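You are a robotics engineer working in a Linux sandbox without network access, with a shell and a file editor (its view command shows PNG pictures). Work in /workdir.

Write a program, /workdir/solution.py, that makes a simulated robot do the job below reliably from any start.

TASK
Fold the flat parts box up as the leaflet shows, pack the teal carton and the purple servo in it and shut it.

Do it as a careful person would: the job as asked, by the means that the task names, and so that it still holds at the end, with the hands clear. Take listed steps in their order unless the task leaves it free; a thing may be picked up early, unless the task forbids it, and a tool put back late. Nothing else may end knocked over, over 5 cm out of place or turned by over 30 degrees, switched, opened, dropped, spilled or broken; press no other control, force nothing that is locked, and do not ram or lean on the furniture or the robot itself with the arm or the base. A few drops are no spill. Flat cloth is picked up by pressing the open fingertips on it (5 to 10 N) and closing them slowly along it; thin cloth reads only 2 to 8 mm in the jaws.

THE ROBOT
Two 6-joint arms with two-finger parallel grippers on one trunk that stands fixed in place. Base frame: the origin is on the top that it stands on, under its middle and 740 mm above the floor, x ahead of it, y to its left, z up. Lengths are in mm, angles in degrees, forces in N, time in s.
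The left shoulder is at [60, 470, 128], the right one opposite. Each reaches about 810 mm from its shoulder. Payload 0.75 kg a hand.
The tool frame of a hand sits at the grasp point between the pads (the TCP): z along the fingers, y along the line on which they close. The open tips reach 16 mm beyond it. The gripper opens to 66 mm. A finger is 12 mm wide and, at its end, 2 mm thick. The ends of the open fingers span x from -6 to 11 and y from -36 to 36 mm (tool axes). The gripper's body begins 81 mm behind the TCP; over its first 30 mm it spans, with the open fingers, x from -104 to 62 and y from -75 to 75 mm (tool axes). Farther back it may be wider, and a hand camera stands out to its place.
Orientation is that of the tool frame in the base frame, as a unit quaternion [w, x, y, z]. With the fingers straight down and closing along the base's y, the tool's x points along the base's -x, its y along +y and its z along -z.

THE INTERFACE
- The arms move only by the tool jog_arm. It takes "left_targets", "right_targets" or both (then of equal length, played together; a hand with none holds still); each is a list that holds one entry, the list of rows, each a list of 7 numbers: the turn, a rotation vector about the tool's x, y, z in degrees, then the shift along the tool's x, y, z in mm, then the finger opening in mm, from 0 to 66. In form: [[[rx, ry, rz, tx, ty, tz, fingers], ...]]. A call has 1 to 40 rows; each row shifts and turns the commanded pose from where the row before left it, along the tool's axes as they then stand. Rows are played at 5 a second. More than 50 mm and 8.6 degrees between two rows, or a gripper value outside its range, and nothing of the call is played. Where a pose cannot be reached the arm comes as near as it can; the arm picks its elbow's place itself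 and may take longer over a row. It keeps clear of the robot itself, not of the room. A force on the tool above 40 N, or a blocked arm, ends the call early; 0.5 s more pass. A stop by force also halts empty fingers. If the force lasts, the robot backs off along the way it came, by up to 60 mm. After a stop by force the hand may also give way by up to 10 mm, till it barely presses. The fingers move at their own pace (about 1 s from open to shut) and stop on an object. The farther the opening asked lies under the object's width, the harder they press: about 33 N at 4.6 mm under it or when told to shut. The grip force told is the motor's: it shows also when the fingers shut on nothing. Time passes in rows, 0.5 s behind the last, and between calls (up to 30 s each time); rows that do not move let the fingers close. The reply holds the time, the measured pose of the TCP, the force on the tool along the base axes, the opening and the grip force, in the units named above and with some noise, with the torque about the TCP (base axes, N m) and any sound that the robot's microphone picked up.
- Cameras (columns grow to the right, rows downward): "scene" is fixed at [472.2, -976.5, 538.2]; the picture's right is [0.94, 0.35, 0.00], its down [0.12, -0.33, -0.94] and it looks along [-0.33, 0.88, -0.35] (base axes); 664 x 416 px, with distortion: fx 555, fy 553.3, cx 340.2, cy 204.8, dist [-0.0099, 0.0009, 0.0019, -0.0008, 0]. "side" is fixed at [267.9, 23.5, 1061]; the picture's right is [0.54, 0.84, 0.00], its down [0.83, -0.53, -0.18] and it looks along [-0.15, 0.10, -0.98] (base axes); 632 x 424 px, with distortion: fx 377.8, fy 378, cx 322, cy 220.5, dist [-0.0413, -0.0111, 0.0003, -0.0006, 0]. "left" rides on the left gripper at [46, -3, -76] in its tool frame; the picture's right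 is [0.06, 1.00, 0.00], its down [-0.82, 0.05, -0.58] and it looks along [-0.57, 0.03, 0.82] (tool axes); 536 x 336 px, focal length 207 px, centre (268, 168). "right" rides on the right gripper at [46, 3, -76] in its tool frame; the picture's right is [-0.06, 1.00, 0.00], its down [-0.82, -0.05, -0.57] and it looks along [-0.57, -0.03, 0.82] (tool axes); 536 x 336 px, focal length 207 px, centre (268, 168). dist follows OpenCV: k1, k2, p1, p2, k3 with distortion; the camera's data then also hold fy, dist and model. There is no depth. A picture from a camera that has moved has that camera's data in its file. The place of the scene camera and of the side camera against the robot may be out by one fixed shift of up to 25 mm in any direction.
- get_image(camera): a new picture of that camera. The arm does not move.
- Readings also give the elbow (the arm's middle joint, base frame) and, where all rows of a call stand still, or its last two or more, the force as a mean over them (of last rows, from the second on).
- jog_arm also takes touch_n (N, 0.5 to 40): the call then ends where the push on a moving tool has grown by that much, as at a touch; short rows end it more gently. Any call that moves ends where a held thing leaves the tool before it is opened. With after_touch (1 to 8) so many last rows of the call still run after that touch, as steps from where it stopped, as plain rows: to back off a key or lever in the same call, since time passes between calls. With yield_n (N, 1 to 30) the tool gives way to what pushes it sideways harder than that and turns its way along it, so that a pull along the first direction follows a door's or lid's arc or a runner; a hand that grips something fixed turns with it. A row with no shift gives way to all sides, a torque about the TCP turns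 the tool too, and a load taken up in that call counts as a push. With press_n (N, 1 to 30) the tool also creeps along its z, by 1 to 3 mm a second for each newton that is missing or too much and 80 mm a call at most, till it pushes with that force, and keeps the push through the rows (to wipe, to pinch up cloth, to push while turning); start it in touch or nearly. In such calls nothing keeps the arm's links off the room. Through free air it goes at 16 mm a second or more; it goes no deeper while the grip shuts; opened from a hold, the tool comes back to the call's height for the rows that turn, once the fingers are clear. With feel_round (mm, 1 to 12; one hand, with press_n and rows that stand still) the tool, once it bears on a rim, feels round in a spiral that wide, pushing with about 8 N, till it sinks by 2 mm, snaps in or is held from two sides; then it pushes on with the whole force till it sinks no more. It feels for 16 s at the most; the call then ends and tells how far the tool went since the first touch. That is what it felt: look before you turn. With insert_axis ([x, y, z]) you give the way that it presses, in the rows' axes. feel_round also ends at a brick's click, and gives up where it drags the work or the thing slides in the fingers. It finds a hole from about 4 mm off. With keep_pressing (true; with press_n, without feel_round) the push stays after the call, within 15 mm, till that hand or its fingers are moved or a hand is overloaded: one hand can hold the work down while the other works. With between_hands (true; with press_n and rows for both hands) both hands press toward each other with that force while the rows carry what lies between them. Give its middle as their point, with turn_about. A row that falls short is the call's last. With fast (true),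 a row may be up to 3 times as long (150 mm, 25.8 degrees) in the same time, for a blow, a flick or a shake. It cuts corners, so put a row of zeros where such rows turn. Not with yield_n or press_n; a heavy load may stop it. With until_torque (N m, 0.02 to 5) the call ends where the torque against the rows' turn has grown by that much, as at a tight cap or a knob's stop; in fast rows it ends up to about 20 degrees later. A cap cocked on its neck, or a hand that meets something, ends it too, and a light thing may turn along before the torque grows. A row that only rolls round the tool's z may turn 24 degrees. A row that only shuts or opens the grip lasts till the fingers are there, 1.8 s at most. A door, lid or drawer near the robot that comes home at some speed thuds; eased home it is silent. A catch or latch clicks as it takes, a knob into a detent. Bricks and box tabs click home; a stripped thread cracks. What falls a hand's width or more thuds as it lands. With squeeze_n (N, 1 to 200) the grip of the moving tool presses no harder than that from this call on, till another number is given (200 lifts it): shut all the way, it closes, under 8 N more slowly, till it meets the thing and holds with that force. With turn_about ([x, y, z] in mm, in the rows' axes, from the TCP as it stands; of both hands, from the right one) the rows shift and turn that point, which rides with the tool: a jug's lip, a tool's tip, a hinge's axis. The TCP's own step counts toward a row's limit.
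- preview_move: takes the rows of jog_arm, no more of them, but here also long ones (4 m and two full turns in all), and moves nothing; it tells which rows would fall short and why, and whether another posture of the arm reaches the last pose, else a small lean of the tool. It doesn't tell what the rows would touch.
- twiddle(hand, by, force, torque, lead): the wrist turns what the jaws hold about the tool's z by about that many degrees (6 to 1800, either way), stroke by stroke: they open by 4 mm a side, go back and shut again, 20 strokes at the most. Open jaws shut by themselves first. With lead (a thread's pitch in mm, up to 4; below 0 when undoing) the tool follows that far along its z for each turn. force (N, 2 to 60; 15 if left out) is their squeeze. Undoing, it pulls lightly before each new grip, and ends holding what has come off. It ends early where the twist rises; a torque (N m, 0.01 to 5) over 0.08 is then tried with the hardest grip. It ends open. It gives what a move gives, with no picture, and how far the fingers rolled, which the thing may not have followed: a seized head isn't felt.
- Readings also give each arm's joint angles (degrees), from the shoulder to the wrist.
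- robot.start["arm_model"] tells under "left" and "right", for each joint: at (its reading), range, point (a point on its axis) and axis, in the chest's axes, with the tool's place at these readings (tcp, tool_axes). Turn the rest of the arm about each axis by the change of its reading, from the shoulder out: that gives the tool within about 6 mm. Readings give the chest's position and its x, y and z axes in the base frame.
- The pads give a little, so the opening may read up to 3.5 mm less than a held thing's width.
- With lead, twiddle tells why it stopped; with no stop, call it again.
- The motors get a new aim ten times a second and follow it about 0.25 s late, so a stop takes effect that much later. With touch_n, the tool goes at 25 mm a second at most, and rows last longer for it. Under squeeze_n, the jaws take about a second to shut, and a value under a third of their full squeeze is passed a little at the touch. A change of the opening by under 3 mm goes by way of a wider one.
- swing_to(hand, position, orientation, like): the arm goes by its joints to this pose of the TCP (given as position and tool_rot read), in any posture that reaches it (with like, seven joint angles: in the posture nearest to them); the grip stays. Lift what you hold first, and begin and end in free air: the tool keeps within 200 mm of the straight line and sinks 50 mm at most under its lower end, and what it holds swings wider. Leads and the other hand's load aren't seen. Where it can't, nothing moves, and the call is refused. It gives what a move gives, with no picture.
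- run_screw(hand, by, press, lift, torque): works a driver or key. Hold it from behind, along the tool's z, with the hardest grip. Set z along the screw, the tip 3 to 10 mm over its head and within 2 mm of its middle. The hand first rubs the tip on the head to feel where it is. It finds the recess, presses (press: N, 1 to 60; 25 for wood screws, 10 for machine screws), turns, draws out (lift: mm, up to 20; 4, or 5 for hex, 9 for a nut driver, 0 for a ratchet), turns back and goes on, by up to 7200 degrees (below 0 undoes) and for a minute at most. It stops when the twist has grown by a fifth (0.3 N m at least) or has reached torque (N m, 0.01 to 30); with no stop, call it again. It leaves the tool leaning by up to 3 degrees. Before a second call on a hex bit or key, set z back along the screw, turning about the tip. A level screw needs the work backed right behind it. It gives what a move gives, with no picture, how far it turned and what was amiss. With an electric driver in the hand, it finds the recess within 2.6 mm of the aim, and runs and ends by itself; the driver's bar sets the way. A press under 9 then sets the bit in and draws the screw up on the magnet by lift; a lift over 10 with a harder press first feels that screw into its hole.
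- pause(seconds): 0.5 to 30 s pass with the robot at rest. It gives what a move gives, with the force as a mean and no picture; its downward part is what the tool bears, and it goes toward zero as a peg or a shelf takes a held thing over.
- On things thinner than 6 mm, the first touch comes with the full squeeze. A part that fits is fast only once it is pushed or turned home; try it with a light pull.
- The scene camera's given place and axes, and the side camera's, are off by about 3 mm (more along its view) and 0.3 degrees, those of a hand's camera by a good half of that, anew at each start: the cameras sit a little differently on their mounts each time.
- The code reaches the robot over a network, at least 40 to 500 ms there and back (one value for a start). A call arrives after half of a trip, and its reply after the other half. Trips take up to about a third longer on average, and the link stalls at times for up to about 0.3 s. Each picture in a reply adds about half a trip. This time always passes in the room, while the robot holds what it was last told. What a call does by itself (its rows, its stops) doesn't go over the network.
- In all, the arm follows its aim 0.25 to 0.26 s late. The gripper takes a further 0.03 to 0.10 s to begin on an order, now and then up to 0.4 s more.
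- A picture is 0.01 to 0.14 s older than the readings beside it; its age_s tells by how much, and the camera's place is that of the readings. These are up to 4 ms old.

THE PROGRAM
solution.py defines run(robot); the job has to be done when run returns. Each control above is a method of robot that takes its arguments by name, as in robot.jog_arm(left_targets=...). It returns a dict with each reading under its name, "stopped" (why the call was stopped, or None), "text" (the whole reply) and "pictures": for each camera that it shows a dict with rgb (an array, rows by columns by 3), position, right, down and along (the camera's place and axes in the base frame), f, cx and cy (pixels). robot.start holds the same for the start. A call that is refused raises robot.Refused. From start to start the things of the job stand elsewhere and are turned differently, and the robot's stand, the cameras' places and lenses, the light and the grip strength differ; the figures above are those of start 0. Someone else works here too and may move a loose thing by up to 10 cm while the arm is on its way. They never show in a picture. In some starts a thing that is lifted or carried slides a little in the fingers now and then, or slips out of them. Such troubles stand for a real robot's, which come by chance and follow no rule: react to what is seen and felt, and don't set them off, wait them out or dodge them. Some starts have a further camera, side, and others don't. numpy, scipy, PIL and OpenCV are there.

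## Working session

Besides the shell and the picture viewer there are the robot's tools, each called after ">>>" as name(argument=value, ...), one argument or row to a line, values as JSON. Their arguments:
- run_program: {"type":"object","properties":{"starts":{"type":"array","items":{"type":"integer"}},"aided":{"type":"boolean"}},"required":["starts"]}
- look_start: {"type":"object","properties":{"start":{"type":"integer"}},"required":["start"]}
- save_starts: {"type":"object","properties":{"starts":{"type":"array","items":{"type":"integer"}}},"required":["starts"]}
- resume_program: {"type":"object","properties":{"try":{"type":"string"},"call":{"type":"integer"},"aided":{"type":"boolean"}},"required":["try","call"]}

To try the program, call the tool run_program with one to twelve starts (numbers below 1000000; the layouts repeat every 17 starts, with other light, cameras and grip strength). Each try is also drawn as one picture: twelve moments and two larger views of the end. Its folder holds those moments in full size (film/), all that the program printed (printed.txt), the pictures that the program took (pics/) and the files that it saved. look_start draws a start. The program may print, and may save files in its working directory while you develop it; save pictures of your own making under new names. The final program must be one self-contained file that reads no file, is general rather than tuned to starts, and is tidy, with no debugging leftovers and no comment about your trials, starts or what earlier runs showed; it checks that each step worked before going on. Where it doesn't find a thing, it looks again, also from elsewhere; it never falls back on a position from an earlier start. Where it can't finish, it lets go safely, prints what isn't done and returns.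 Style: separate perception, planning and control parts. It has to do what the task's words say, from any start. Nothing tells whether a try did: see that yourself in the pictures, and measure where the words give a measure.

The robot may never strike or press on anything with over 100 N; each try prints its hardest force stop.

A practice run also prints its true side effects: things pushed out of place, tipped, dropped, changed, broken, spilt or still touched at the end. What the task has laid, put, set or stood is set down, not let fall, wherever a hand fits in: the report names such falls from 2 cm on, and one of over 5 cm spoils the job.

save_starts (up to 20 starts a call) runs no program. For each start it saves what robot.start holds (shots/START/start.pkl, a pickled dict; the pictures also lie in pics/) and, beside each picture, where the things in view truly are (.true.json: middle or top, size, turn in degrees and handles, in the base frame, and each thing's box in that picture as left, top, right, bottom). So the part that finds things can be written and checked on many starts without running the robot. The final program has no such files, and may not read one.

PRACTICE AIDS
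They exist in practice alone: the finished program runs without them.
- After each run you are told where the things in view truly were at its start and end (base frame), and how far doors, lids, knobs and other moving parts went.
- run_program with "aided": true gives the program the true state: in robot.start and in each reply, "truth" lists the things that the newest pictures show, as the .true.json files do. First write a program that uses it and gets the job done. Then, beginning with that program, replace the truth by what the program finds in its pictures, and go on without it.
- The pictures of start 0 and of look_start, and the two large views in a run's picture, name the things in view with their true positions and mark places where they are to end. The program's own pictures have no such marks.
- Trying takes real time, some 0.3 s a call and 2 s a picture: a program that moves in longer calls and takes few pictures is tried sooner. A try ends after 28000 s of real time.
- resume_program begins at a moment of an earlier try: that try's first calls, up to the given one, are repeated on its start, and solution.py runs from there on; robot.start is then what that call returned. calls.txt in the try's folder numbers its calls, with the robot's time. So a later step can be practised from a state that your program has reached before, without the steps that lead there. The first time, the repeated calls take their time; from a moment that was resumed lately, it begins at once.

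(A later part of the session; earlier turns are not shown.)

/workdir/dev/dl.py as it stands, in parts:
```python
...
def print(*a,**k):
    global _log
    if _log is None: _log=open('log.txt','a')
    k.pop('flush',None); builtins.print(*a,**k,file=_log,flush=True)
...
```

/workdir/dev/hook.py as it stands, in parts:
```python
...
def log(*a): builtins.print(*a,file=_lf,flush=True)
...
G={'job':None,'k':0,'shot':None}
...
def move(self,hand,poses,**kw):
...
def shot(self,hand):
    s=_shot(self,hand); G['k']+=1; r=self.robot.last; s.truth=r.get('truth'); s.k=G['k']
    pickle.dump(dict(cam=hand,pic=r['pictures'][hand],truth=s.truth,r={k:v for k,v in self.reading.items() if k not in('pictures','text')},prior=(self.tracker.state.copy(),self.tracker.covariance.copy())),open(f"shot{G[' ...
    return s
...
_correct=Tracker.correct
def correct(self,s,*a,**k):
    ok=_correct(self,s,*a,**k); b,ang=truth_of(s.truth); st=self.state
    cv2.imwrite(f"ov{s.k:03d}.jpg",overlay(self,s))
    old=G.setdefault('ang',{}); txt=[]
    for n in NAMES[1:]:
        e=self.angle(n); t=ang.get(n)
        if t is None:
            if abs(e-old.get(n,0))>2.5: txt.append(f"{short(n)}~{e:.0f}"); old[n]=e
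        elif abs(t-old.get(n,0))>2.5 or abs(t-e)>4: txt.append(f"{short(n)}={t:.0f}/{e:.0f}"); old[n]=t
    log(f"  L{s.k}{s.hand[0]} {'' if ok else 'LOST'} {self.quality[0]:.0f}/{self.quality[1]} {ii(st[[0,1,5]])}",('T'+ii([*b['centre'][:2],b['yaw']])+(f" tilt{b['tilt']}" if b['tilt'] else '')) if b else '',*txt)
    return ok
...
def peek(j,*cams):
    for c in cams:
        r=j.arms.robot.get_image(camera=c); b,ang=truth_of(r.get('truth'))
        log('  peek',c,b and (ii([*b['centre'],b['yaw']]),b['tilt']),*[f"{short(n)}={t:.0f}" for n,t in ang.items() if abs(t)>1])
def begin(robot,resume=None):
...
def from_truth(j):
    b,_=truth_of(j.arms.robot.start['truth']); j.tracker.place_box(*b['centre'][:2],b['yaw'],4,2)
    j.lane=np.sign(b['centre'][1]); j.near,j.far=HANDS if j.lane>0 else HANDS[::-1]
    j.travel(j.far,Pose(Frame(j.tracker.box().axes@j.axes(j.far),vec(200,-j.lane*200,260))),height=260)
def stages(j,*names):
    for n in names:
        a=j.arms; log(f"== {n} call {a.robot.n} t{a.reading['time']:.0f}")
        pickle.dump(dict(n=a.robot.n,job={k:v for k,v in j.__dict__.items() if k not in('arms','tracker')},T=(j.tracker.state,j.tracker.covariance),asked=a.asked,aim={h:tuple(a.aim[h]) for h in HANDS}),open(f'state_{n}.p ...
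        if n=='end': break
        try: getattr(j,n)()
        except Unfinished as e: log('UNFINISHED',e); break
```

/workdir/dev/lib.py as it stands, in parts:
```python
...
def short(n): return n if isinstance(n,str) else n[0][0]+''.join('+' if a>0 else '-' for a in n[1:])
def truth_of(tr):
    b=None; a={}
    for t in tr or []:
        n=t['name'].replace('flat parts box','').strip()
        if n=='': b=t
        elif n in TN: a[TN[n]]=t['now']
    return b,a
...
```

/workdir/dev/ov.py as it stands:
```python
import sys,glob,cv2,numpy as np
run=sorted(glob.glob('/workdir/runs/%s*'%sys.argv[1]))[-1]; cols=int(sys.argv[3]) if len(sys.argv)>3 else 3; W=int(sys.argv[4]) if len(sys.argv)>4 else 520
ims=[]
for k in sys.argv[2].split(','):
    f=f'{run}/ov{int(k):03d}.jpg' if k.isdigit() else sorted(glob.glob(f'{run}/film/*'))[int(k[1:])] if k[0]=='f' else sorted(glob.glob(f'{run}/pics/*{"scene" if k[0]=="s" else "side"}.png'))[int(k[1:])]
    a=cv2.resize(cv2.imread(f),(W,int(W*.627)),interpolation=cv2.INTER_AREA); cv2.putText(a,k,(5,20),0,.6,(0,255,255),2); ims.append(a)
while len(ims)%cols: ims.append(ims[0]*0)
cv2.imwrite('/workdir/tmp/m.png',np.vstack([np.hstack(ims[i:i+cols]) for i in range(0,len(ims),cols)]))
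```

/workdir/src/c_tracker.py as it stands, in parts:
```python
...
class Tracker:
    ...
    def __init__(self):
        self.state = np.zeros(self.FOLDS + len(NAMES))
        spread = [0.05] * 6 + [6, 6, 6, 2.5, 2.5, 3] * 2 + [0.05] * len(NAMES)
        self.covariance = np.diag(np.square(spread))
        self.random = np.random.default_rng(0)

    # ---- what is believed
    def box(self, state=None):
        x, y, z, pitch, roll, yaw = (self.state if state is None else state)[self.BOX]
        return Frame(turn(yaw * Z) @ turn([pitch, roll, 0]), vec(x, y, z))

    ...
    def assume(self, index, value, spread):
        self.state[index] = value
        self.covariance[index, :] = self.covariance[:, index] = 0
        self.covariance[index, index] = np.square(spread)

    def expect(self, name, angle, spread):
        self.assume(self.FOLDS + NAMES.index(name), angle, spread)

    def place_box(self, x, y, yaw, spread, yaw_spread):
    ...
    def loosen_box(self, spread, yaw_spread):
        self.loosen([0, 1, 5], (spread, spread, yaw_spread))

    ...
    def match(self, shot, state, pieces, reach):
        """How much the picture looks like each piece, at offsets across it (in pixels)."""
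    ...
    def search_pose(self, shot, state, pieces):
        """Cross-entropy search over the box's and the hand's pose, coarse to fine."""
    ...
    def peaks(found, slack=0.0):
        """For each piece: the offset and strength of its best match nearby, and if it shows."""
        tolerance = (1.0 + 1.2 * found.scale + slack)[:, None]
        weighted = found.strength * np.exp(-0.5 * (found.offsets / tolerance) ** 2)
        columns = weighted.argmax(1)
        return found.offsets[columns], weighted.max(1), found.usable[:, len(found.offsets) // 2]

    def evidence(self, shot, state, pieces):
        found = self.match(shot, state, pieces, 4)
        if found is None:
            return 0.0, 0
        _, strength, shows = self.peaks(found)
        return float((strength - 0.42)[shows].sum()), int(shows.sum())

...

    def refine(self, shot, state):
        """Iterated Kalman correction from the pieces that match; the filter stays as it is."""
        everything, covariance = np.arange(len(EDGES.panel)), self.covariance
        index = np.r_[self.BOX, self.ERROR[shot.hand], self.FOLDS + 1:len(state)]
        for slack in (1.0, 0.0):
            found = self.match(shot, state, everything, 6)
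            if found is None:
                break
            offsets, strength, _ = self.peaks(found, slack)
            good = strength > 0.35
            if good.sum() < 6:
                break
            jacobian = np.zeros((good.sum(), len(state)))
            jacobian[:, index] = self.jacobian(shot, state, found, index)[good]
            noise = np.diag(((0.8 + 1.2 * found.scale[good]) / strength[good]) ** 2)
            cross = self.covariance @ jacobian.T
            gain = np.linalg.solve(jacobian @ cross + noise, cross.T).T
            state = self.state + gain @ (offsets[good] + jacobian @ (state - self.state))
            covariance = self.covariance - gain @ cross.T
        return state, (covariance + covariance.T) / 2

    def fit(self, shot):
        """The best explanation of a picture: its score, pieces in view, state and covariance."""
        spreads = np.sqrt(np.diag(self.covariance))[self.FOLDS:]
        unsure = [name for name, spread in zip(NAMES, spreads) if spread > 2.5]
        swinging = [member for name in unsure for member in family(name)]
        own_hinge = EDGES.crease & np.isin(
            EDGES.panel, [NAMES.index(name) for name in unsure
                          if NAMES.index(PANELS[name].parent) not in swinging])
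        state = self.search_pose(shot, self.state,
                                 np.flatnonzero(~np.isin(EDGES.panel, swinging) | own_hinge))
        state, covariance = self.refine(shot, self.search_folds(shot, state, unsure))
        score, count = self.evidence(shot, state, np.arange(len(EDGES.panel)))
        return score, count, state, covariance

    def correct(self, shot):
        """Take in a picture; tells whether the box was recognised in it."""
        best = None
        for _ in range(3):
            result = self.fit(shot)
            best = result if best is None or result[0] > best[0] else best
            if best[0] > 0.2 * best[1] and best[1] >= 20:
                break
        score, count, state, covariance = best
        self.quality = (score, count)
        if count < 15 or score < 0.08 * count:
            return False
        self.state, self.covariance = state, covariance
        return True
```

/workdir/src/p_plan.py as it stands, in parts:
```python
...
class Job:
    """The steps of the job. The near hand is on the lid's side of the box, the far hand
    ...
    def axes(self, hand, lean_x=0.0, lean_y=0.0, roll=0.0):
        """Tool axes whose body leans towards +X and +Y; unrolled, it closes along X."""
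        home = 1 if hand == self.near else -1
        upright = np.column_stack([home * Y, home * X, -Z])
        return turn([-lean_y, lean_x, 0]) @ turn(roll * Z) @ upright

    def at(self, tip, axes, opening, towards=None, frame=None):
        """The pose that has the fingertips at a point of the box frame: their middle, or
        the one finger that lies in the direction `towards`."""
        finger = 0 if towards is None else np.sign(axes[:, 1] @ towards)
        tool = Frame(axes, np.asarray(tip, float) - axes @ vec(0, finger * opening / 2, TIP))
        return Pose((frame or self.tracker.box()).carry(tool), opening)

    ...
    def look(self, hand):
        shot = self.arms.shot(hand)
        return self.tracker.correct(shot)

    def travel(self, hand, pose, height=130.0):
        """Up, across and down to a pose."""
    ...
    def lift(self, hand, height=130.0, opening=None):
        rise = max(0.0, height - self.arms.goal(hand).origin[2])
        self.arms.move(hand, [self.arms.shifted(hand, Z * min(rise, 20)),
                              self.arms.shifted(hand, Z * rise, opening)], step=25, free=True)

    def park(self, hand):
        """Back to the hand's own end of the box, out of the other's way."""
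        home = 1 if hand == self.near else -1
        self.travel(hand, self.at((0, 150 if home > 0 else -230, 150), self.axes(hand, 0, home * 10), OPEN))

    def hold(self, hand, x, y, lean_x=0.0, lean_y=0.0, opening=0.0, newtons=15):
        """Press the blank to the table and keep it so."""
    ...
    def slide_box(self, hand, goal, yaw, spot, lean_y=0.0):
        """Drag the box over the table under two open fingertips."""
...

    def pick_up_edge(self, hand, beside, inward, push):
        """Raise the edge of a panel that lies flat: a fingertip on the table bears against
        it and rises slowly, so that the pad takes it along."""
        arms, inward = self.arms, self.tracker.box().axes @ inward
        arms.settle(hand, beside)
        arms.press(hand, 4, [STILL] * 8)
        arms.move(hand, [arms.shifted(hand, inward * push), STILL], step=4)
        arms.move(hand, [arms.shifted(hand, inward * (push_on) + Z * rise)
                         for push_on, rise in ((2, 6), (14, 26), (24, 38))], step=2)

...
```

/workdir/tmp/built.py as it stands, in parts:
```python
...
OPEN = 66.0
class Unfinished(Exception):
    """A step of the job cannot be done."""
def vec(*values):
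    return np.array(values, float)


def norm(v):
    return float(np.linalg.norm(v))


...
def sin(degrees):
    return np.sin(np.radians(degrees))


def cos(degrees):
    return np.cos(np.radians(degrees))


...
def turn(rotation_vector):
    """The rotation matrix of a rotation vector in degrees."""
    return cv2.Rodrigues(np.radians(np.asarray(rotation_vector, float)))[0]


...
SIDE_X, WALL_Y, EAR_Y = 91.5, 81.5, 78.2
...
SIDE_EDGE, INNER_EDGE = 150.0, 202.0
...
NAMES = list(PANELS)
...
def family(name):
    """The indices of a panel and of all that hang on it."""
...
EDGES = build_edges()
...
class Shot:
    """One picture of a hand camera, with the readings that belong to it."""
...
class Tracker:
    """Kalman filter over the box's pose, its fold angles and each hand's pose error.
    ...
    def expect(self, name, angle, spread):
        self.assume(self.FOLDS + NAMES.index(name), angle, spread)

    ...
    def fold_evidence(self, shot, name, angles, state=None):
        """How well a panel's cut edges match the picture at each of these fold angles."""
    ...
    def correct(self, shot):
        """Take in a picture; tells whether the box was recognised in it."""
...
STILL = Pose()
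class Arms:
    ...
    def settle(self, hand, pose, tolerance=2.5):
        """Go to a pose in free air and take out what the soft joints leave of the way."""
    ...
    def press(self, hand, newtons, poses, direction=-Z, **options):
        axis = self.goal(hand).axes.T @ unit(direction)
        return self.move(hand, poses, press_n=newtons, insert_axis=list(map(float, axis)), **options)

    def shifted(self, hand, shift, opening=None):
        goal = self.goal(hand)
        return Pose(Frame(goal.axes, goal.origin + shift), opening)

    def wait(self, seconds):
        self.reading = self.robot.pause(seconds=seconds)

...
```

View /workdir/start0/pics/000_scene.png

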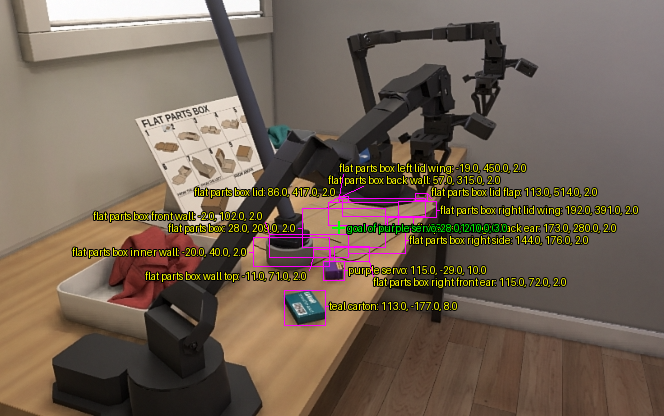

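```bash
cd /workdir; ls runs; ls runs/021*/ runs/021*/film; cat shots/12/pics/000_side.true.json 2>/dev/null | head -c 3000; ls shots/12 shots/12/pics
```

```text
002_start4
003_start4
004_start12
005_start12
006_start12
007_start12
008_start12
009_start12
010_start12
011_start12
012_start12
013_start12
013_start29
014_start0
014_start25
014_start44
015_start12
016_start12
017_start12
018_start12
018_start4
019_start4
020_start12
020_start4
021_start12
runs/021_start12/:
calls.txt
film
film.png
log.txt
ov001.jpg
ov002.jpg
ov003.jpg
ov004.jpg
ov005.jpg
ov006.jpg
ov007.jpg
ov008.jpg
ov009.jpg
ov010.jpg
ov011.jpg
ov012.jpg
ov013.jpg
ov014.jpg
ov015.jpg
ov016.jpg
ov017.jpg
ov018.jpg
pics
printed.txt
shot001.pkl
shot002.pkl
shot003.pkl
shot004.pkl
shot005.pkl
shot006.pkl
shot007.pkl
shot008.pkl
shot009.pkl
shot010.pkl
shot011.pkl
shot012.pkl
shot013.pkl
shot014.pkl
shot015.pkl
shot016.pkl
shot017.pkl
shot018.pkl
solution.py
state_end.pkl
state_fold_back_ears.pkl
state_fold_front_ears.pkl
state_fold_sides.pkl
state_prepare.pkl

runs/021_start12/film:
00_0s.png
01_15s.png
02_32s.png
03_45s.png
04_59s.png
05_73s.png
06_94s.png
07_109s.png
08_125s.png
09_141s.png
10_173s.png
11_175s.png
{"time_s": 0.0, "things": [{"name": "flat parts box", "centre": [150.0, -128.0, 2.0], "size": [183.0, 163.0, 3.0], "yaw": 172.0, "tilt": 0, "foot_top_z": [0.0, 3.0], "box": [304, 157, 377, 231]}, {"name": "teal carton", "centre": [18.0, 239.0, 8.0], "size": [82.0, 52.0, 16.0], "yaw": 15.0, "tilt": 0, "foot_top_z": [0.0, 16.0], "box": [242, 281, 276, 314]}, {"name": "flat parts box inside", "top": [150.0, -130.0, 3.0], "size": [156.0, 126.0], "yaw": 172.0}, {"name": "purple servo", "centre": [119.0, 213.0, 10.0], "size": [54.0, 43.0, 20.0], "yaw": -28.0, "tilt": 0, "foot_top_z": [0.0, 20.0], "box":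 [241, 254, 258, 273]}, {"name": "red t-shirt", "centre": [337.0, 247.0, 40.0], "corners": [[224.0, 276.0, 7.0], [378.0, 161.0, 66.0], [430.0, 209.0, 50.0], [328.0, 370.0, 7.0]], "top_z": 109.0, "box": [165, 170, 228, 245]}, {"name": "flat parts box left side", "centre": [270.0, -146.0, 2.0], "moves": "turns", "axis": [-0.15, -0.99, 0.0], "pivot": [241.0, -142.0, 2.0], "now": 0.0, "shut_open": [90.0, 0.0], "box": [297, 142, 350, 177]}, {"name": "box leaflet", "centre": [475.0, -232.0, 133.0], "size": [420.0, 193.0, 265.0], "yaw": -89.0, "tilt": 0, "foot_top_z": [0.0, 265.0], "box": [225, -11, 378, 153]}, {"name": "flat parts box left front ear", "centre": [285.0, -40.0, 2.0], "handles": [[277.0, -16.0, 2.0]], "moves": "turns", "axis": [0.99, -0.15, 0.0], "pivot": [282.0, -69.0, 2.0], "now": -0.0, "shut_open": [90.0, 0.0], "box": [281, 162, 304, 185]}, {"name": "white basket", "centre": [325.0, 265.0, 30.0], "size": [290.0, 220.0, 60.0], "yaw": -90.0, "tilt": 0, "foot_top_z": [0.0, 60.0], "box": [148, 161, 256, 268]}, {"name": "flat parts box left back ear", "centre": [254.0, -253.0, 2.0], "handles": [[239.0, -273.0, 2.0]], "moves": "turns", "axis": [-0.99, 0.15, 0.0], "pivot": [259.0, -224.0, 2.0], "now": 0.0, "shut_open": [90.0, 0.0], "box": [342, 137, 366, 156]}, {"name": "flat parts box front wall", "centre": [167.0, -19.0, 2.0], "moves": "turns", "axis": [0.99, -0.15, 0.0], "pivot": [162.0, -48.0, 2.0], "now": -0.0, "shut_open": [90.0, 0.0], "box": [285, 178, 328, 239]}, {"name": "flat parts box wall top", "centre": [171.0, 13.0, 2.0], "moves": "turns", "axis": [0.99, -0.15, 0.0], "pivot": [171.0, 10.0, 2.0], "now": -0.0, "shut_open": [90.0, 0.0], "box": [284, 187, 310, 239]}, {"name": "flat parts box inner wall", "centre": [176.0, 45.0, 2.0], "handles": [[179.0, 65.0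, 2.0]], "moves": "turns", "axis": [0.99, -0.15, 0.0], "pivot": [172.0, 16.0, 2.0], "now": -0.0, "shut_open": [90.0, 0.0], "box": [268, 187, 308, 246]}, {"name": "flat parts box back wall", "centre": [134.0, -238.0, 2.0], "moves": "turns", "axis": [-0.99, 0.15, 0.0], "pivot": [138.0, -209.0, 2.0], "now": -0.0, "shut_open": [90.0, 0.0], "box": [351, 150, 394, 209]}, {"name": "flat parts box left lid wing", "centre": [226.0, -362.0, 2.0], "handles": [[244.0, -379.0, 2.0]], "moves": "turns", "axis": [-0.15, -0.99, 0.0], "pivot": [205.0, -355.0, 2.0], "now": 0.0, "shut_open": [90.0, 0.0], "bshots/12:
pics
start.pkl

shots/12/pics:
000_left.json
000_left.png
000_left.true.json
000_right.json
000_right.png
000_right.true.json
000_scene.json
000_scene.png
000_scene.true.json
000_side.json
000_side.png
000_side.true.json
```

View /workdir/runs/021_start12/film.png

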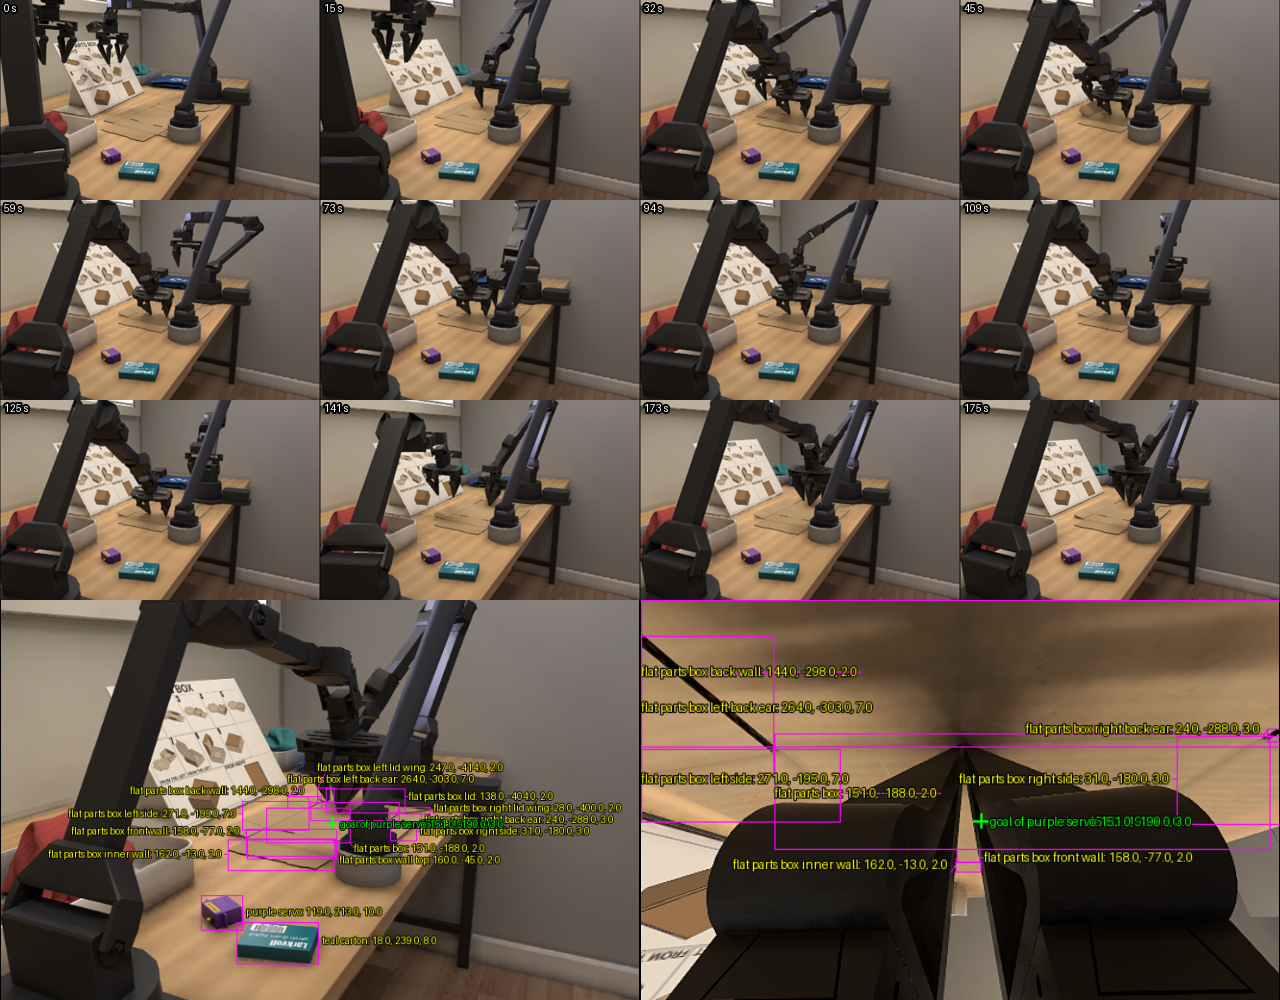

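```bash
cd /workdir; dev/L 021 | head -70; ls tmp | head -80
```

```text
/workdir/runs/021_start12
== prepare call 1 t4
 L1r 46/122 (152 -130 173) T(150 -128 172)
#6 slide_box668 N (-13 103 1) lag(-1 -10 4) F(-0 -9 11) g66 
 L2r 55/146 (149 -195 178) T(151 -193 176)
== fold_sides call 9 t18
 L3l 47/120 (151 -193 178) T(151 -193 176)
#13 hold649 F (-2 -62 18) lag(-1 0 2) F(0 2 4) g66 
#14 hold650 F (-4 -52 7) lag(-4 9 4) F(0 -5 23) g66 
 L4r 26/55 (149 -198 178) T(152 -203 177)
#19 pick_up_edge680 N (-123 -40 1) lag(0 -0 4) F(0 -1 11) g65 
#20 pick_up_edge681 N (-123 -40 0) lag(-14 0 3) F(-13 -9 8) g66 
#21 pick_up_edge682 N (-107 -30 29) lag(-22 9 -5) F(-15 -4 -3) g66 
 L5r 23/56 (146 -204 176) T(147 -208 175) s-=30/29
#23 fold_side706 N (-50 -39 29) lag(-4 1 -0) F(-1 1 4) g20 
#25 fold_side709 N (-102 -37 97) lag(1 3 -11) F(-1 -1 -7) g66 
 L6r 26/84 (145 -204 176) T(146 -208 175) s-=10/80
 L7r 25/61 (144 -204 176) T(146 -209 175) s-=10/80
#31 pick_up_edge680 N (122 -40 -0) lag(-1 -1 4) F(1 -0 8) g66 
#32 pick_up_edge681 N (122 -41 -1) lag(13 -2 3) F(10 -5 9) g66 
#33 pick_up_edge682 N (85 -35 28) lag(-0 4 -6) F(1 -2 -8) g66 
 L8r 19/51 (148 -211 177) T(154 -210 177) s-=10/80 s+=2/18
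#35 fold_side706 N (46 -40 32) lag(1 0 3) F(2 1 4) g20 
#37 fold_side709 N (103 -37 102) lag(-0 3 -7) F(0 -2 -6) g66 
 L9r 26/85 (149 -212 177) T(154 -211 177) s-=10/79 s+=2/78
== fold_back_ears call 39 t88
 L10r 31/133 (148 -211 176) T(154 -211 177) s-=10/80 s+=2/78
#42 fold_ear724 N (-118 111 82) lag(0 -1 -3) F(-6 -4 -3) g4 
#44 fold_ear726 N (-87 55 33) lag(3 3 -1) F(5 3 1) g24 
#46 fold_ear730 N (-86 102 94) lag(3 2 -6) F(-1 -2 -7) g66 
 L11r 15/147 (148 -211 176) T(154 -211 177) s-=10/81 e-+=0/86 s+=2/78
 L12r LOST 4/166 (148 -211 176) T(154 -211 177) s-=10/81 e-+=0/86 s+=2/78
#50 fold_ear724 N (116 115 79) lag(-1 3 -6) F(-3 5 -1) g5 
#52 fold_ear726 N (88 56 31) lag(-2 4 -3) F(-1 7 1) g24 
#54 fold_ear730 N (87 104 95) lag(-2 4 -5) F(-1 -3 -6) g66 
 L13r 38/165 (153 -209 176) T(154 -212 177) s-=10/81 e-+=0/84 s+=2/86 e++=0/85
== fold_front_ears call 55 t125
 L14r 15/105 (153 -208 176) T(150 -193 176) s-=10/82 e-+=0/85 s+=3/86 e++=0/85
#60 hold649 N (-2 45 18) lag(-2 0 2) F(-1 0 5) g0 
#61 hold650 N (-4 38 -9) lag(0 0 0) F(-2 -1 -0) g0 q(45 -18 160 52 26 -91) stopped in row 9 (right hand): the force on the tool passed its limit 
 L15l 38/119 (148 -191 175) T(151 -188 176) s-=10/84 e-+=0/86 s+=3/86 e++=0/85
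#64 fold_ear724 F (-117 -114 61) lag(0 -1 -23) F(-12 21 -0) g4 
#68 fold_ear726 F (-86 -51 30) lag(4 1 -3) F(11 -22 -1) g24 
#70 fold_ear730 F (-86 -101 80) lag(3 -0 -20) F(-2 3 -7) g66 
 L16l 28/123 (148 -190 176) T(151 -188 176) s-=10/80 e--=-0/91 e-+=0/85 s+=3/86 e++=0/85
 L17l 46/145 (148 -191 176) T(151 -188 176) s-=10/82 e--~93 e-+=0/86 s+=3/86 e++=0/86
#74 fold_ear724 F (109 -114 86) lag(0 0 0) F(0 -4 -1) g4 q(90 27 78 4 62 -5) left hand out of reach, approached as far as the arm can: row 1 (row 1: the arm would meet the robot's body; s
#75 settle555 F (109 -114 86) lag(0 0 0) F(-0 5 4) g4 q(90 27 78 4 62 -5) left hand out of reach, approached as far as the arm can: row 1 (row 1: the arm would meet the robot's body; s
#76 fold_ear726 F (109 -114 86) lag(0 0 0) F(-1 2 3) g4 q(90 27 78 4 62 -5) left hand out of reach, approached as far as the arm can: row 1 (row 1: the arm would meet the robot's body; s
#78 fold_ear730 F (88 -101 84) lag(-1 -1 -16) F(-1 2 -6) g66 
 L18l 31/130 (149 -191 176) T(151 -188 176) s-=10/82 e-+=0/86 s+=3/87 e+-=0/94 e++=0/86
== end call 79 t173
 peek scene ('(151 -188 2 176)', 0) s-=10 s+=3
80 174.8 s get_image
T.npy
a.png
b.png
built.py
c.png
comp.py
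f25.png
f44.png
fits.pkl
ft0.png
lay.py
m.png
m2.py
rect.py
scene0.png
scene1.png
side0.png
side1.png
```

```bash
cd /workdir; cat dev/t1.py; cat > dev/scan.py <<'E'
exec(open('/workdir/dev/lib.py').read())
def load(run,k):
    d=pickle.load(open(sorted(glob.glob(f'/workdir/runs/{run}*'))[-1]+f'/shot{k:03d}.pkl','rb'))
    s=Shot(d['cam'],d['pic'],d['r']); T=Tracker(); T.state,T.covariance=d['prior']; return s,T,truth_of(d['truth'])
if __name__=='__main__':
  for k in (5,6,7,8,9):
    s,T,(b,ang)=load('021',k)
    for n,a in ang.items(): T.expect(n,a,1)
    T.correct(s); print(k,T.quality)
    for n in(('side',-1),('side',1)):
        A=np.arange(-2,100,4.); print(n,ang.get(n),np.round(T.fold_evidence(s,n,A)).astype(int))
E
python3 dev/scan.py; python3 dev/ov.py 021 5,6,8,9 2 700
```

```text
from lib import *
ims=[]
for f in sorted(glob.glob('/workdir/runs/011*/shot*right.pkl'))[:9]+sorted(glob.glob('/workdir/runs/015*/shot*right.pkl')):
    s=pickle.load(open(f,'rb')); b,a=truth_of(s['truth'])
    if b is None: continue
    T=Tracker(); T.place_box(b['centre'][0]+4,b['centre'][1]-4,b['yaw']+1,6,2)
    for n,v in a.items():
        if v>5: T.expect(n,v+8,8)
    sh=Shot(s['cam'],s['pic'],s['r']); t=time.time(); ok=T.correct(sh)
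    print(f[14:17],f[-13:-10],ok,np.array(T.quality),T.state[T.ERROR['right']],[(short(n),v,round(T.angle(n),1)) for n,v in a.items() if v>5],'%.1fs'%(time.time()-t))
    ims.append(overlay(T,sh))
sheet([ims[i] for i in(0,1,3,5,9,10,11,16,17)])
5 (23.0712425645336, 56)
('side', -1) 29.7 [ 5  4  5  5  5  5  7  9 10  7  2 -2 -3 -4 -4 -4 -4 -3 -2  0  5  2 -1 -1 -1 -2]
('side', 1) 0.2 [0 0 0 0 0 0 0 0 0 0 0 0 0 0 0 0 0 0 0 0 0 0 0 0 0 0]
6 (30.885512677813814, 78)
('side', -1) 9.9 [ 8  9  7  7  7  5  3  1 -1 -3 -4 -4 -5 -5 -5 -4 -4 -4 -3 -1  3  7  2 -1 -2 -3]
('side', 1) 0.2 [ 4  1 -1 -1 -2 -2 -3 -3 -3 -3 -2 -2 -2 -2 -2 -2 -1 -2 -2 -2 -3 -3 -4 -4 -4 -4]
7 (26.033580472899416, 63)
('side', -1) 9.9 [ 0  0  0  0 -1  0  0  0  0  0  0  0  0  0  0  0  0  1  1  0  0  0  1  0  0  0]
('side', 1) 0.2 [10 10  5  3  1 -1 -2 -2 -3 -3 -3 -3 -2  0  0  0  3  8  4  1  0 -1 -1 -1 -1 -1]
8 (23.011384004483013, 55)
('side', -1) 9.9 [-1  0  1  1  1  0  0  0  0  0  0  0  0  0  0  0  0  0  0  0  0  0  0  0  0  0]
('side', 1) 2.5 [ 5  6  4  3  3  2  1  1  1  0  0  0 -1 -1 -2 -2 -2 -2 -1 -1  0  3  3 -1 -2 -2]
9 (31.779852589338326, 83)
('side', -1) 9.9 [-2 -1  0  1  1  0 -1 -1 -1 -1 -1 -2 -2 -2 -1 -1 -1 -1 -2 -2 -3 -2 -2 -3 -4 -3]
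('side', 1) 2.5 [ 9  9  7  6  5  3  2  1 -1 -2 -2 -3 -3 -3 -3 -3 -3 -3 -2  2  7  3 -1 -2 -3 -3]
```

View /workdir/tmp/m.png

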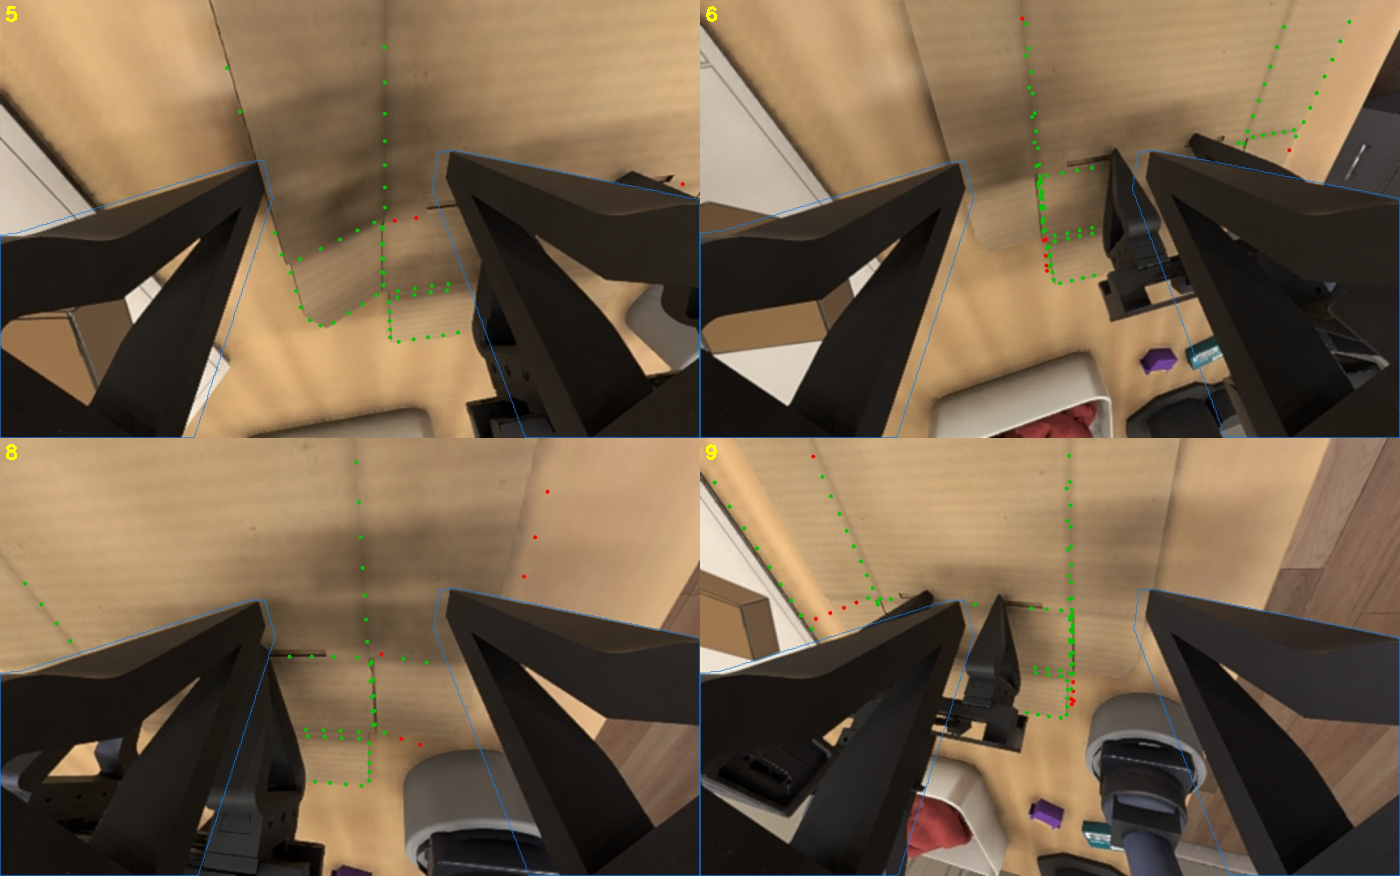

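```bash
cd /workdir; python3 - <<'E'
import re
p='src/c_tracker.py'; s=open(p).read()
a=s.index("    def evidence(self, shot, state, pieces):"); b=s.index("    def refine(self")
s=s[:a]+'''    def evidence(self, shot, state, pieces, known=None):
        """Points for the pieces that show and against those that should. Pieces that fall
        on a line which the `known` ones already explain count for nothing."""
        found = self.match(shot, state, pieces, 4)
        if found is None:
            return 0.0, 0
        _, strength, shows = self.peaks(found)
        if known is not None:
            gap = found.pixels[:, None] - known.pixels
            shows = shows & ~((np.abs((gap * known.normals).sum(2)) < 2 + known.scale)
                              & (np.linalg.norm(gap, axis=2) < 9 * known.scale)
                              & (np.abs(found.normals @ known.normals.T) > 0.95)).any(1)
        return float((strength - 0.42)[shows].sum()), int(shows.sum())

    def pieces_of(self, names):
        """Which pieces move when these panels turn."""
        moving = np.zeros(len(EDGES.panel), bool)
        for name in names:
            members = family(name)
            moving |= np.isin(EDGES.panel, members) & ~(EDGES.crease & (EDGES.panel == members[0]))
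        return moving

    def fold_evidence(self, shot, name, angles):
        """How well a panel's edges match the picture at each of these fold angles."""
        open_children = [other for other in self.votes if NAMES.index(other) in family(name)[1:]]
        pieces = np.flatnonzero(self.pieces_of([name]) & ~self.pieces_of(open_children))
        known = self.match(shot, self.state, np.flatnonzero(~self.pieces_of(self.votes)), 4)
        trial, scores = self.state.copy(), []
        for angle in angles:
            trial[self.folds_of(name)] = angle
            scores.append(self.evidence(shot, trial, pieces, known)[0])
        return np.array(scores)

    def vote(self, shot):
        """Add a picture's say on the doubted folds, and close those that it makes clear."""
        for name in [name for name in NAMES if name in self.votes]:
            angles, votes = self.votes[name]
            votes += self.fold_evidence(shot, name, angles)
            best = angles[np.argmax(gaussian_filter1d(votes, 1.0))]
            self.state[self.folds_of(name)] = best
            rival = votes[np.abs(angles - best) > 10].max(initial=0.0)
            self.margins[name] = votes.max() - max(rival, 0.0)
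            if self.margins[name] > 4:
                self.expect(name, best, 2)

'''+s[b:]
s=s.replace('''    def refine(self, shot, state):''','''    def refine(self, shot, state, pieces):''')
s=s.replace('''        everything, covariance = np.arange(len(EDGES.panel)), self.covariance
''','''        covariance = self.covariance
''').replace("self.match(shot, state, everything, 6)","self.match(shot, state, pieces, 6)")
a=s.index("    def fit(self, shot):"); b=s.index("    def correct(self")
s=s[:a]+'''    def fit(self, shot):
        """The best explanation of a picture: its score, pieces in view, state and covariance."""
        pieces = np.flatnonzero(~self.pieces_of(self.votes))
        state, covariance = self.refine(shot, self.search_pose(shot, self.state, pieces), pieces)
        return (*self.evidence(shot, state, pieces), state, covariance)

'''+s[b:]
s=s.replace('''        self.state, self.covariance = state, covariance
        return True''','''        self.state, self.covariance = state, covariance
        self.vote(shot)
        return True''')
s=s.replace('''    def expect(self, name, angle, spread):
        self.assume(self.FOLDS + NAMES.index(name), angle, spread)
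''','''    def folds_of(self, name):
        """The state's entries for a fold; the two creases of the wall's top go together."""
        return [self.FOLDS + NAMES.index(each) for each in (("top", "inner") if name == "top" else [name])]

    def expect(self, name, angle, spread):
        self.assume(self.folds_of(name), angle, spread)
        self.votes.pop(name, None)

    def doubt(self, name, low, high, likely):
        """A fold has been worked on: its angle is open until the pictures agree on one."""
        angles = np.arange(low, high + 0.1, 1.5)
        self.expect(name, likely, 0.05)
        self.votes[name] = (angles, -np.abs(angles - likely) / 60)
''')
s=s.replace('''        self.random = np.random.default_rng(0)
''','''        self.votes, self.margins = {}, {}
        self.random = np.random.default_rng(0)
''')
open(p,'w').write(s)

p='src/p_plan.py'; s=open(p).read()
a=s.index("    def pick_up_edge(")
s=s[:a]+'''    def measure(self, hand, name, views):
        """Look from here, then from other places, until a doubted fold's angle is clear."""
        self.look(hand)
        for view in views:
            if name not in self.tracker.votes:
                break
            self.travel(hand, view(), height=100)
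            self.look(hand)
        self.tracker.expect(name, self.tracker.angle(name), 2)
        return self.tracker.angle(name)

    def view(self, hand, x, y, z=100, lean_x=0.0, lean_y=0.0):
        return lambda: self.at((x, y, z), self.axes(hand, lean_x, lean_y), OPEN)

    def pick_up_edge(self, hand, beside, inward, push):
        """Give a flat panel a first bend: a fingertip on the table bears against its edge
        and rises slowly, so that the pad takes it along. Ends on the table again."""
        arms, inward = self.arms, self.tracker.box().axes @ inward
        arms.settle(hand, beside)
        arms.press(hand, 4, [STILL] * 8)
        start, away = arms.shifted(hand, 0), arms.shifted(hand, Z * 30 - inward * 6)
        arms.move(hand, [arms.shifted(hand, inward * push), STILL], step=4)
        arms.move(hand, [arms.shifted(hand, inward * on + Z * rise)
                         for on, rise in ((2, 6), (10, 24), (17, 34))] + [STILL] * 10, step=2)
        arms.move(hand, [away, start], step=10)

    def fold_side(self, s):
        hand, name, y = self.near, ("side", s), -40

        def finger(x, z, lean=8, opening=OPEN):
            return self.at((s * x, y, z), self.axes(hand, s * lean), opening, s * X)

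        def on_side(angle, lean, opening):
            return finger(SIDE_X + 44 * cos(angle) + 1.5 * sin(angle), 1.5 + 44 * sin(angle), lean, opening)

        for attempt in range(6):
            self.travel(hand, finger(SIDE_EDGE + 6, 30), height=100)
            self.look(hand)
            if self.tracker.angle(name) < 9:
                self.pick_up_edge(hand, finger(SIDE_EDGE + 6, 7), -s * X, 14 + 2 * attempt)
            else:
                self.arms.settle(hand, finger(SIDE_EDGE + 6, 5))
            self.arms.move(hand, [finger(140, 2, 12), finger(131, 16, 16), finger(120, 28, 20),
                                  finger(110, 36, 20)], step=4, turn_step=2)
            self.arms.move(hand, [on_side(90, 20, 48), on_side(105, 25, 34), on_side(120, 25, 24),
                                  on_side(134, 25, 20), on_side(148, 25, 20)] + [STILL] * 20, step=8)
            self.arms.move(hand, [on_side(110, 25, 20), on_side(80, 25, 24), finger(125, 55, 20, 40),
                                  finger(150, 100, 15), STILL], step=20)
            self.tracker.loosen_box(5, 2)
            self.tracker.doubt(name, -2, 100, 80)
            if self.measure(hand, name, [self.view(hand, s * 20, 0), self.view(hand, s * 130, 40)]) > 72:
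                return
        raise Unfinished("a side could not be folded up")

    def fold_ear(self, s, t, gap=24):
        hand, name = self.near, ("ear", s, t)
        lean_y = 8

        def finger(x, y, opening, z=34):
            return self.at((s * x, t * y, z), self.axes(hand, 0, lean_y), opening, -s * X)

        self.travel(hand, finger(70, 112, OPEN, 85))
        self.look(hand)
        self.arms.move(hand, [finger(116, 112, 4, 85), STILL, STILL])
        self.arms.settle(hand, finger(116, 112, 4))
        self.arms.move(hand, [finger(100, 116, 4), finger(78, 111, 30), finger(63, 95, 46),
                              finger(59, 78, 46), finger(62, 62, 42), finger(68, 52, 35),
                              finger(102 - gap, 52, gap)], step=8)
        self.arms.wait(3)
        self.look(hand)
        self.arms.move(hand, [finger(64, 56, 44), finger(56, 80, 54), finger(56, 92, 54),
                              finger(56, 100, OPEN, 100), STILL], step=20)
        self.tracker.loosen_box(2, 1)
        self.tracker.doubt(name, -2, 120, 85)
        self.tracker.doubt(("side", s), 60, 100, 80)
        self.measure(hand, name, [self.view(hand, s * 50, t * 78 + 10), self.view(hand, s * 90, t * 78 - 30)])

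    def prepare(self):
        self.slide_box(self.near, vec(145, self.lane * 205), 90 - self.lane * 90, (0, 40))

    def fold_sides(self):
        self.park(self.near)
        self.hold(self.far, 0, -62, lean_y=-28, opening=OPEN, newtons=22)
        for s in (-1, 1):
            self.fold_side(s)

    def fold_back_ears(self):
        for s in (-1, 1):
            self.fold_ear(s, 1)

    def fold_front_ears(self):
        self.park(self.near)
        self.lift(self.far)
        self.tracker.loosen_box(10, 2)
        self.hold(self.far, 0, -175, lean_y=-28, opening=OPEN, newtons=15)
        for s in (-1, 1):
            self.fold_ear(s, -1)
'''
open(p,'w').write(s)

p='dev/hook.py'; s=open(p).read()
s=s.replace("prior=(self.tracker.state.copy(),self.tracker.covariance.copy()))","prior=(self.tracker.state.copy(),self.tracker.covariance.copy()),votes=copy.deepcopy(self.tracker.votes))")
s=s.replace("    ok=_correct(self,s,*a,**k);","    opened=list(self.votes); ok=_correct(self,s,*a,**k);")
s=s.replace('''elif abs(t-old.get(n,0))>2.5 or abs(t-e)>4: txt.append(f"{short(n)}={t:.0f}/{e:.0f}"); old[n]=t''','''elif abs(t-old.get(n,0))>2.5 or abs(t-e)>4 or n in opened:
            txt.append(f"{short(n)}={t:.0f}/{e:.0f}"+(f"[{self.margins.get(n,0):.0f}]" if n in opened else '')); old[n]=t
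        if t is not None:
            G.setdefault('true',{})[n]=t
            if G.get('cheat') and n not in self.votes and abs(t-e)>6: self.assume([18+NAMES.index(n)],t,2)''')
s+='''
_measure=Job.measure
def measure(self,hand,name,*a,**k):
    e=_measure(self,hand,name,*a,**k); t=G.get('true',{}).get(name)
    if G.get('cheat') and t is not None and abs(t-e)>6:
        log('  CHEAT',short(name),round(e),t); self.tracker.expect(name,t,2); e=t
    return e
Job.measure=measure
'''
open(p,'w').write(s)
E
cat > solution.py <<'E'
exec(open('/workdir/dev/hook.py').read())
def run(robot):
    G['cheat']=1
    j=begin(robot); from_truth(j)
    stages(j,'prepare','fold_sides','fold_back_ears','fold_front_ears','end'); peek(j,'scene')
E
cat > dev/scan.py <<'E'
exec(open('/workdir/dev/lib.py').read())
def load(run,k):
    d=pickle.load(open(sorted(glob.glob(f'/workdir/runs/{run}*'))[-1]+f'/shot{k:03d}.pkl','rb'))
    s=Shot(d['cam'],d['pic'],d['r']); T=Tracker(); T.state,T.covariance=d['prior']; T.votes=d.get('votes',{}); return s,T,truth_of(d['truth'])
if __name__=='__main__':
  for k,sd in ((5,-1),(6,-1),(8,1),(9,1)):
    s,T,(b,ang)=load('021',k)
    for n,a in ang.items(): T.expect(n,a,1)
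    n=('side',sd); T.doubt(n,-2,100,80); v=T.votes[n]; t=time.time()
    T.correct(s); print(k,T.quality,ang[n],T.angle(n),T.margins,time.time()-t); print(np.round(v[1][::2]).astype(int))
E
python3 dev/scan.py
```

```text
5 (10.881401578908845, 26) 29.7 26.5 {('side', -1): np.float64(3.2635107135236243)} 0.7792468070983887
[ 0  1  1  1  2  2  2  3  4  6  6  4  1 -3 -5 -6 -7 -7 -7 -6 -6 -6 -5 -6 -4 -3 -2 -2 -3 -5 -4 -4 -4 -5 -5]
6 (23.676881956261063, 57) 9.9 1.0 {('side', -1): np.float64(1.8496108073491824)} 0.8288331031799316
[ 4  5  3  3  3  3  1  0 -1 -1 -3 -5 -6 -7 -7 -7 -8 -7 -7 -7 -7 -7 -6 -6 -5 -6 -4 -2 -1 -2 -5 -5 -5 -5 -6]
8 (15.753125217489659, 39) 2.5 1.0 {('side', 1): np.float64(1.2542425834802697)} 0.7725815773010254
[ 1  1  0 -1 -1 -1 -2 -2 -3 -3 -3 -3 -3 -3 -3 -3 -4 -4 -4 -5 -5 -4 -4 -4 -3 -4 -4 -3 -1 -1 -3 -4 -5 -5 -6]
9 (19.850576486081792, 61) 2.5 1.0 {('side', 1): np.float64(2.8577744946314407)} 0.8435282707214355
[ 3  4  2  2  2  1 -1 -1 -3 -4 -4 -5 -5 -5 -6 -6 -6 -6 -6 -6 -6 -6 -5 -5 -5 -2 -1 -1 -3 -5 -5 -6 -6 -6 -6]
```

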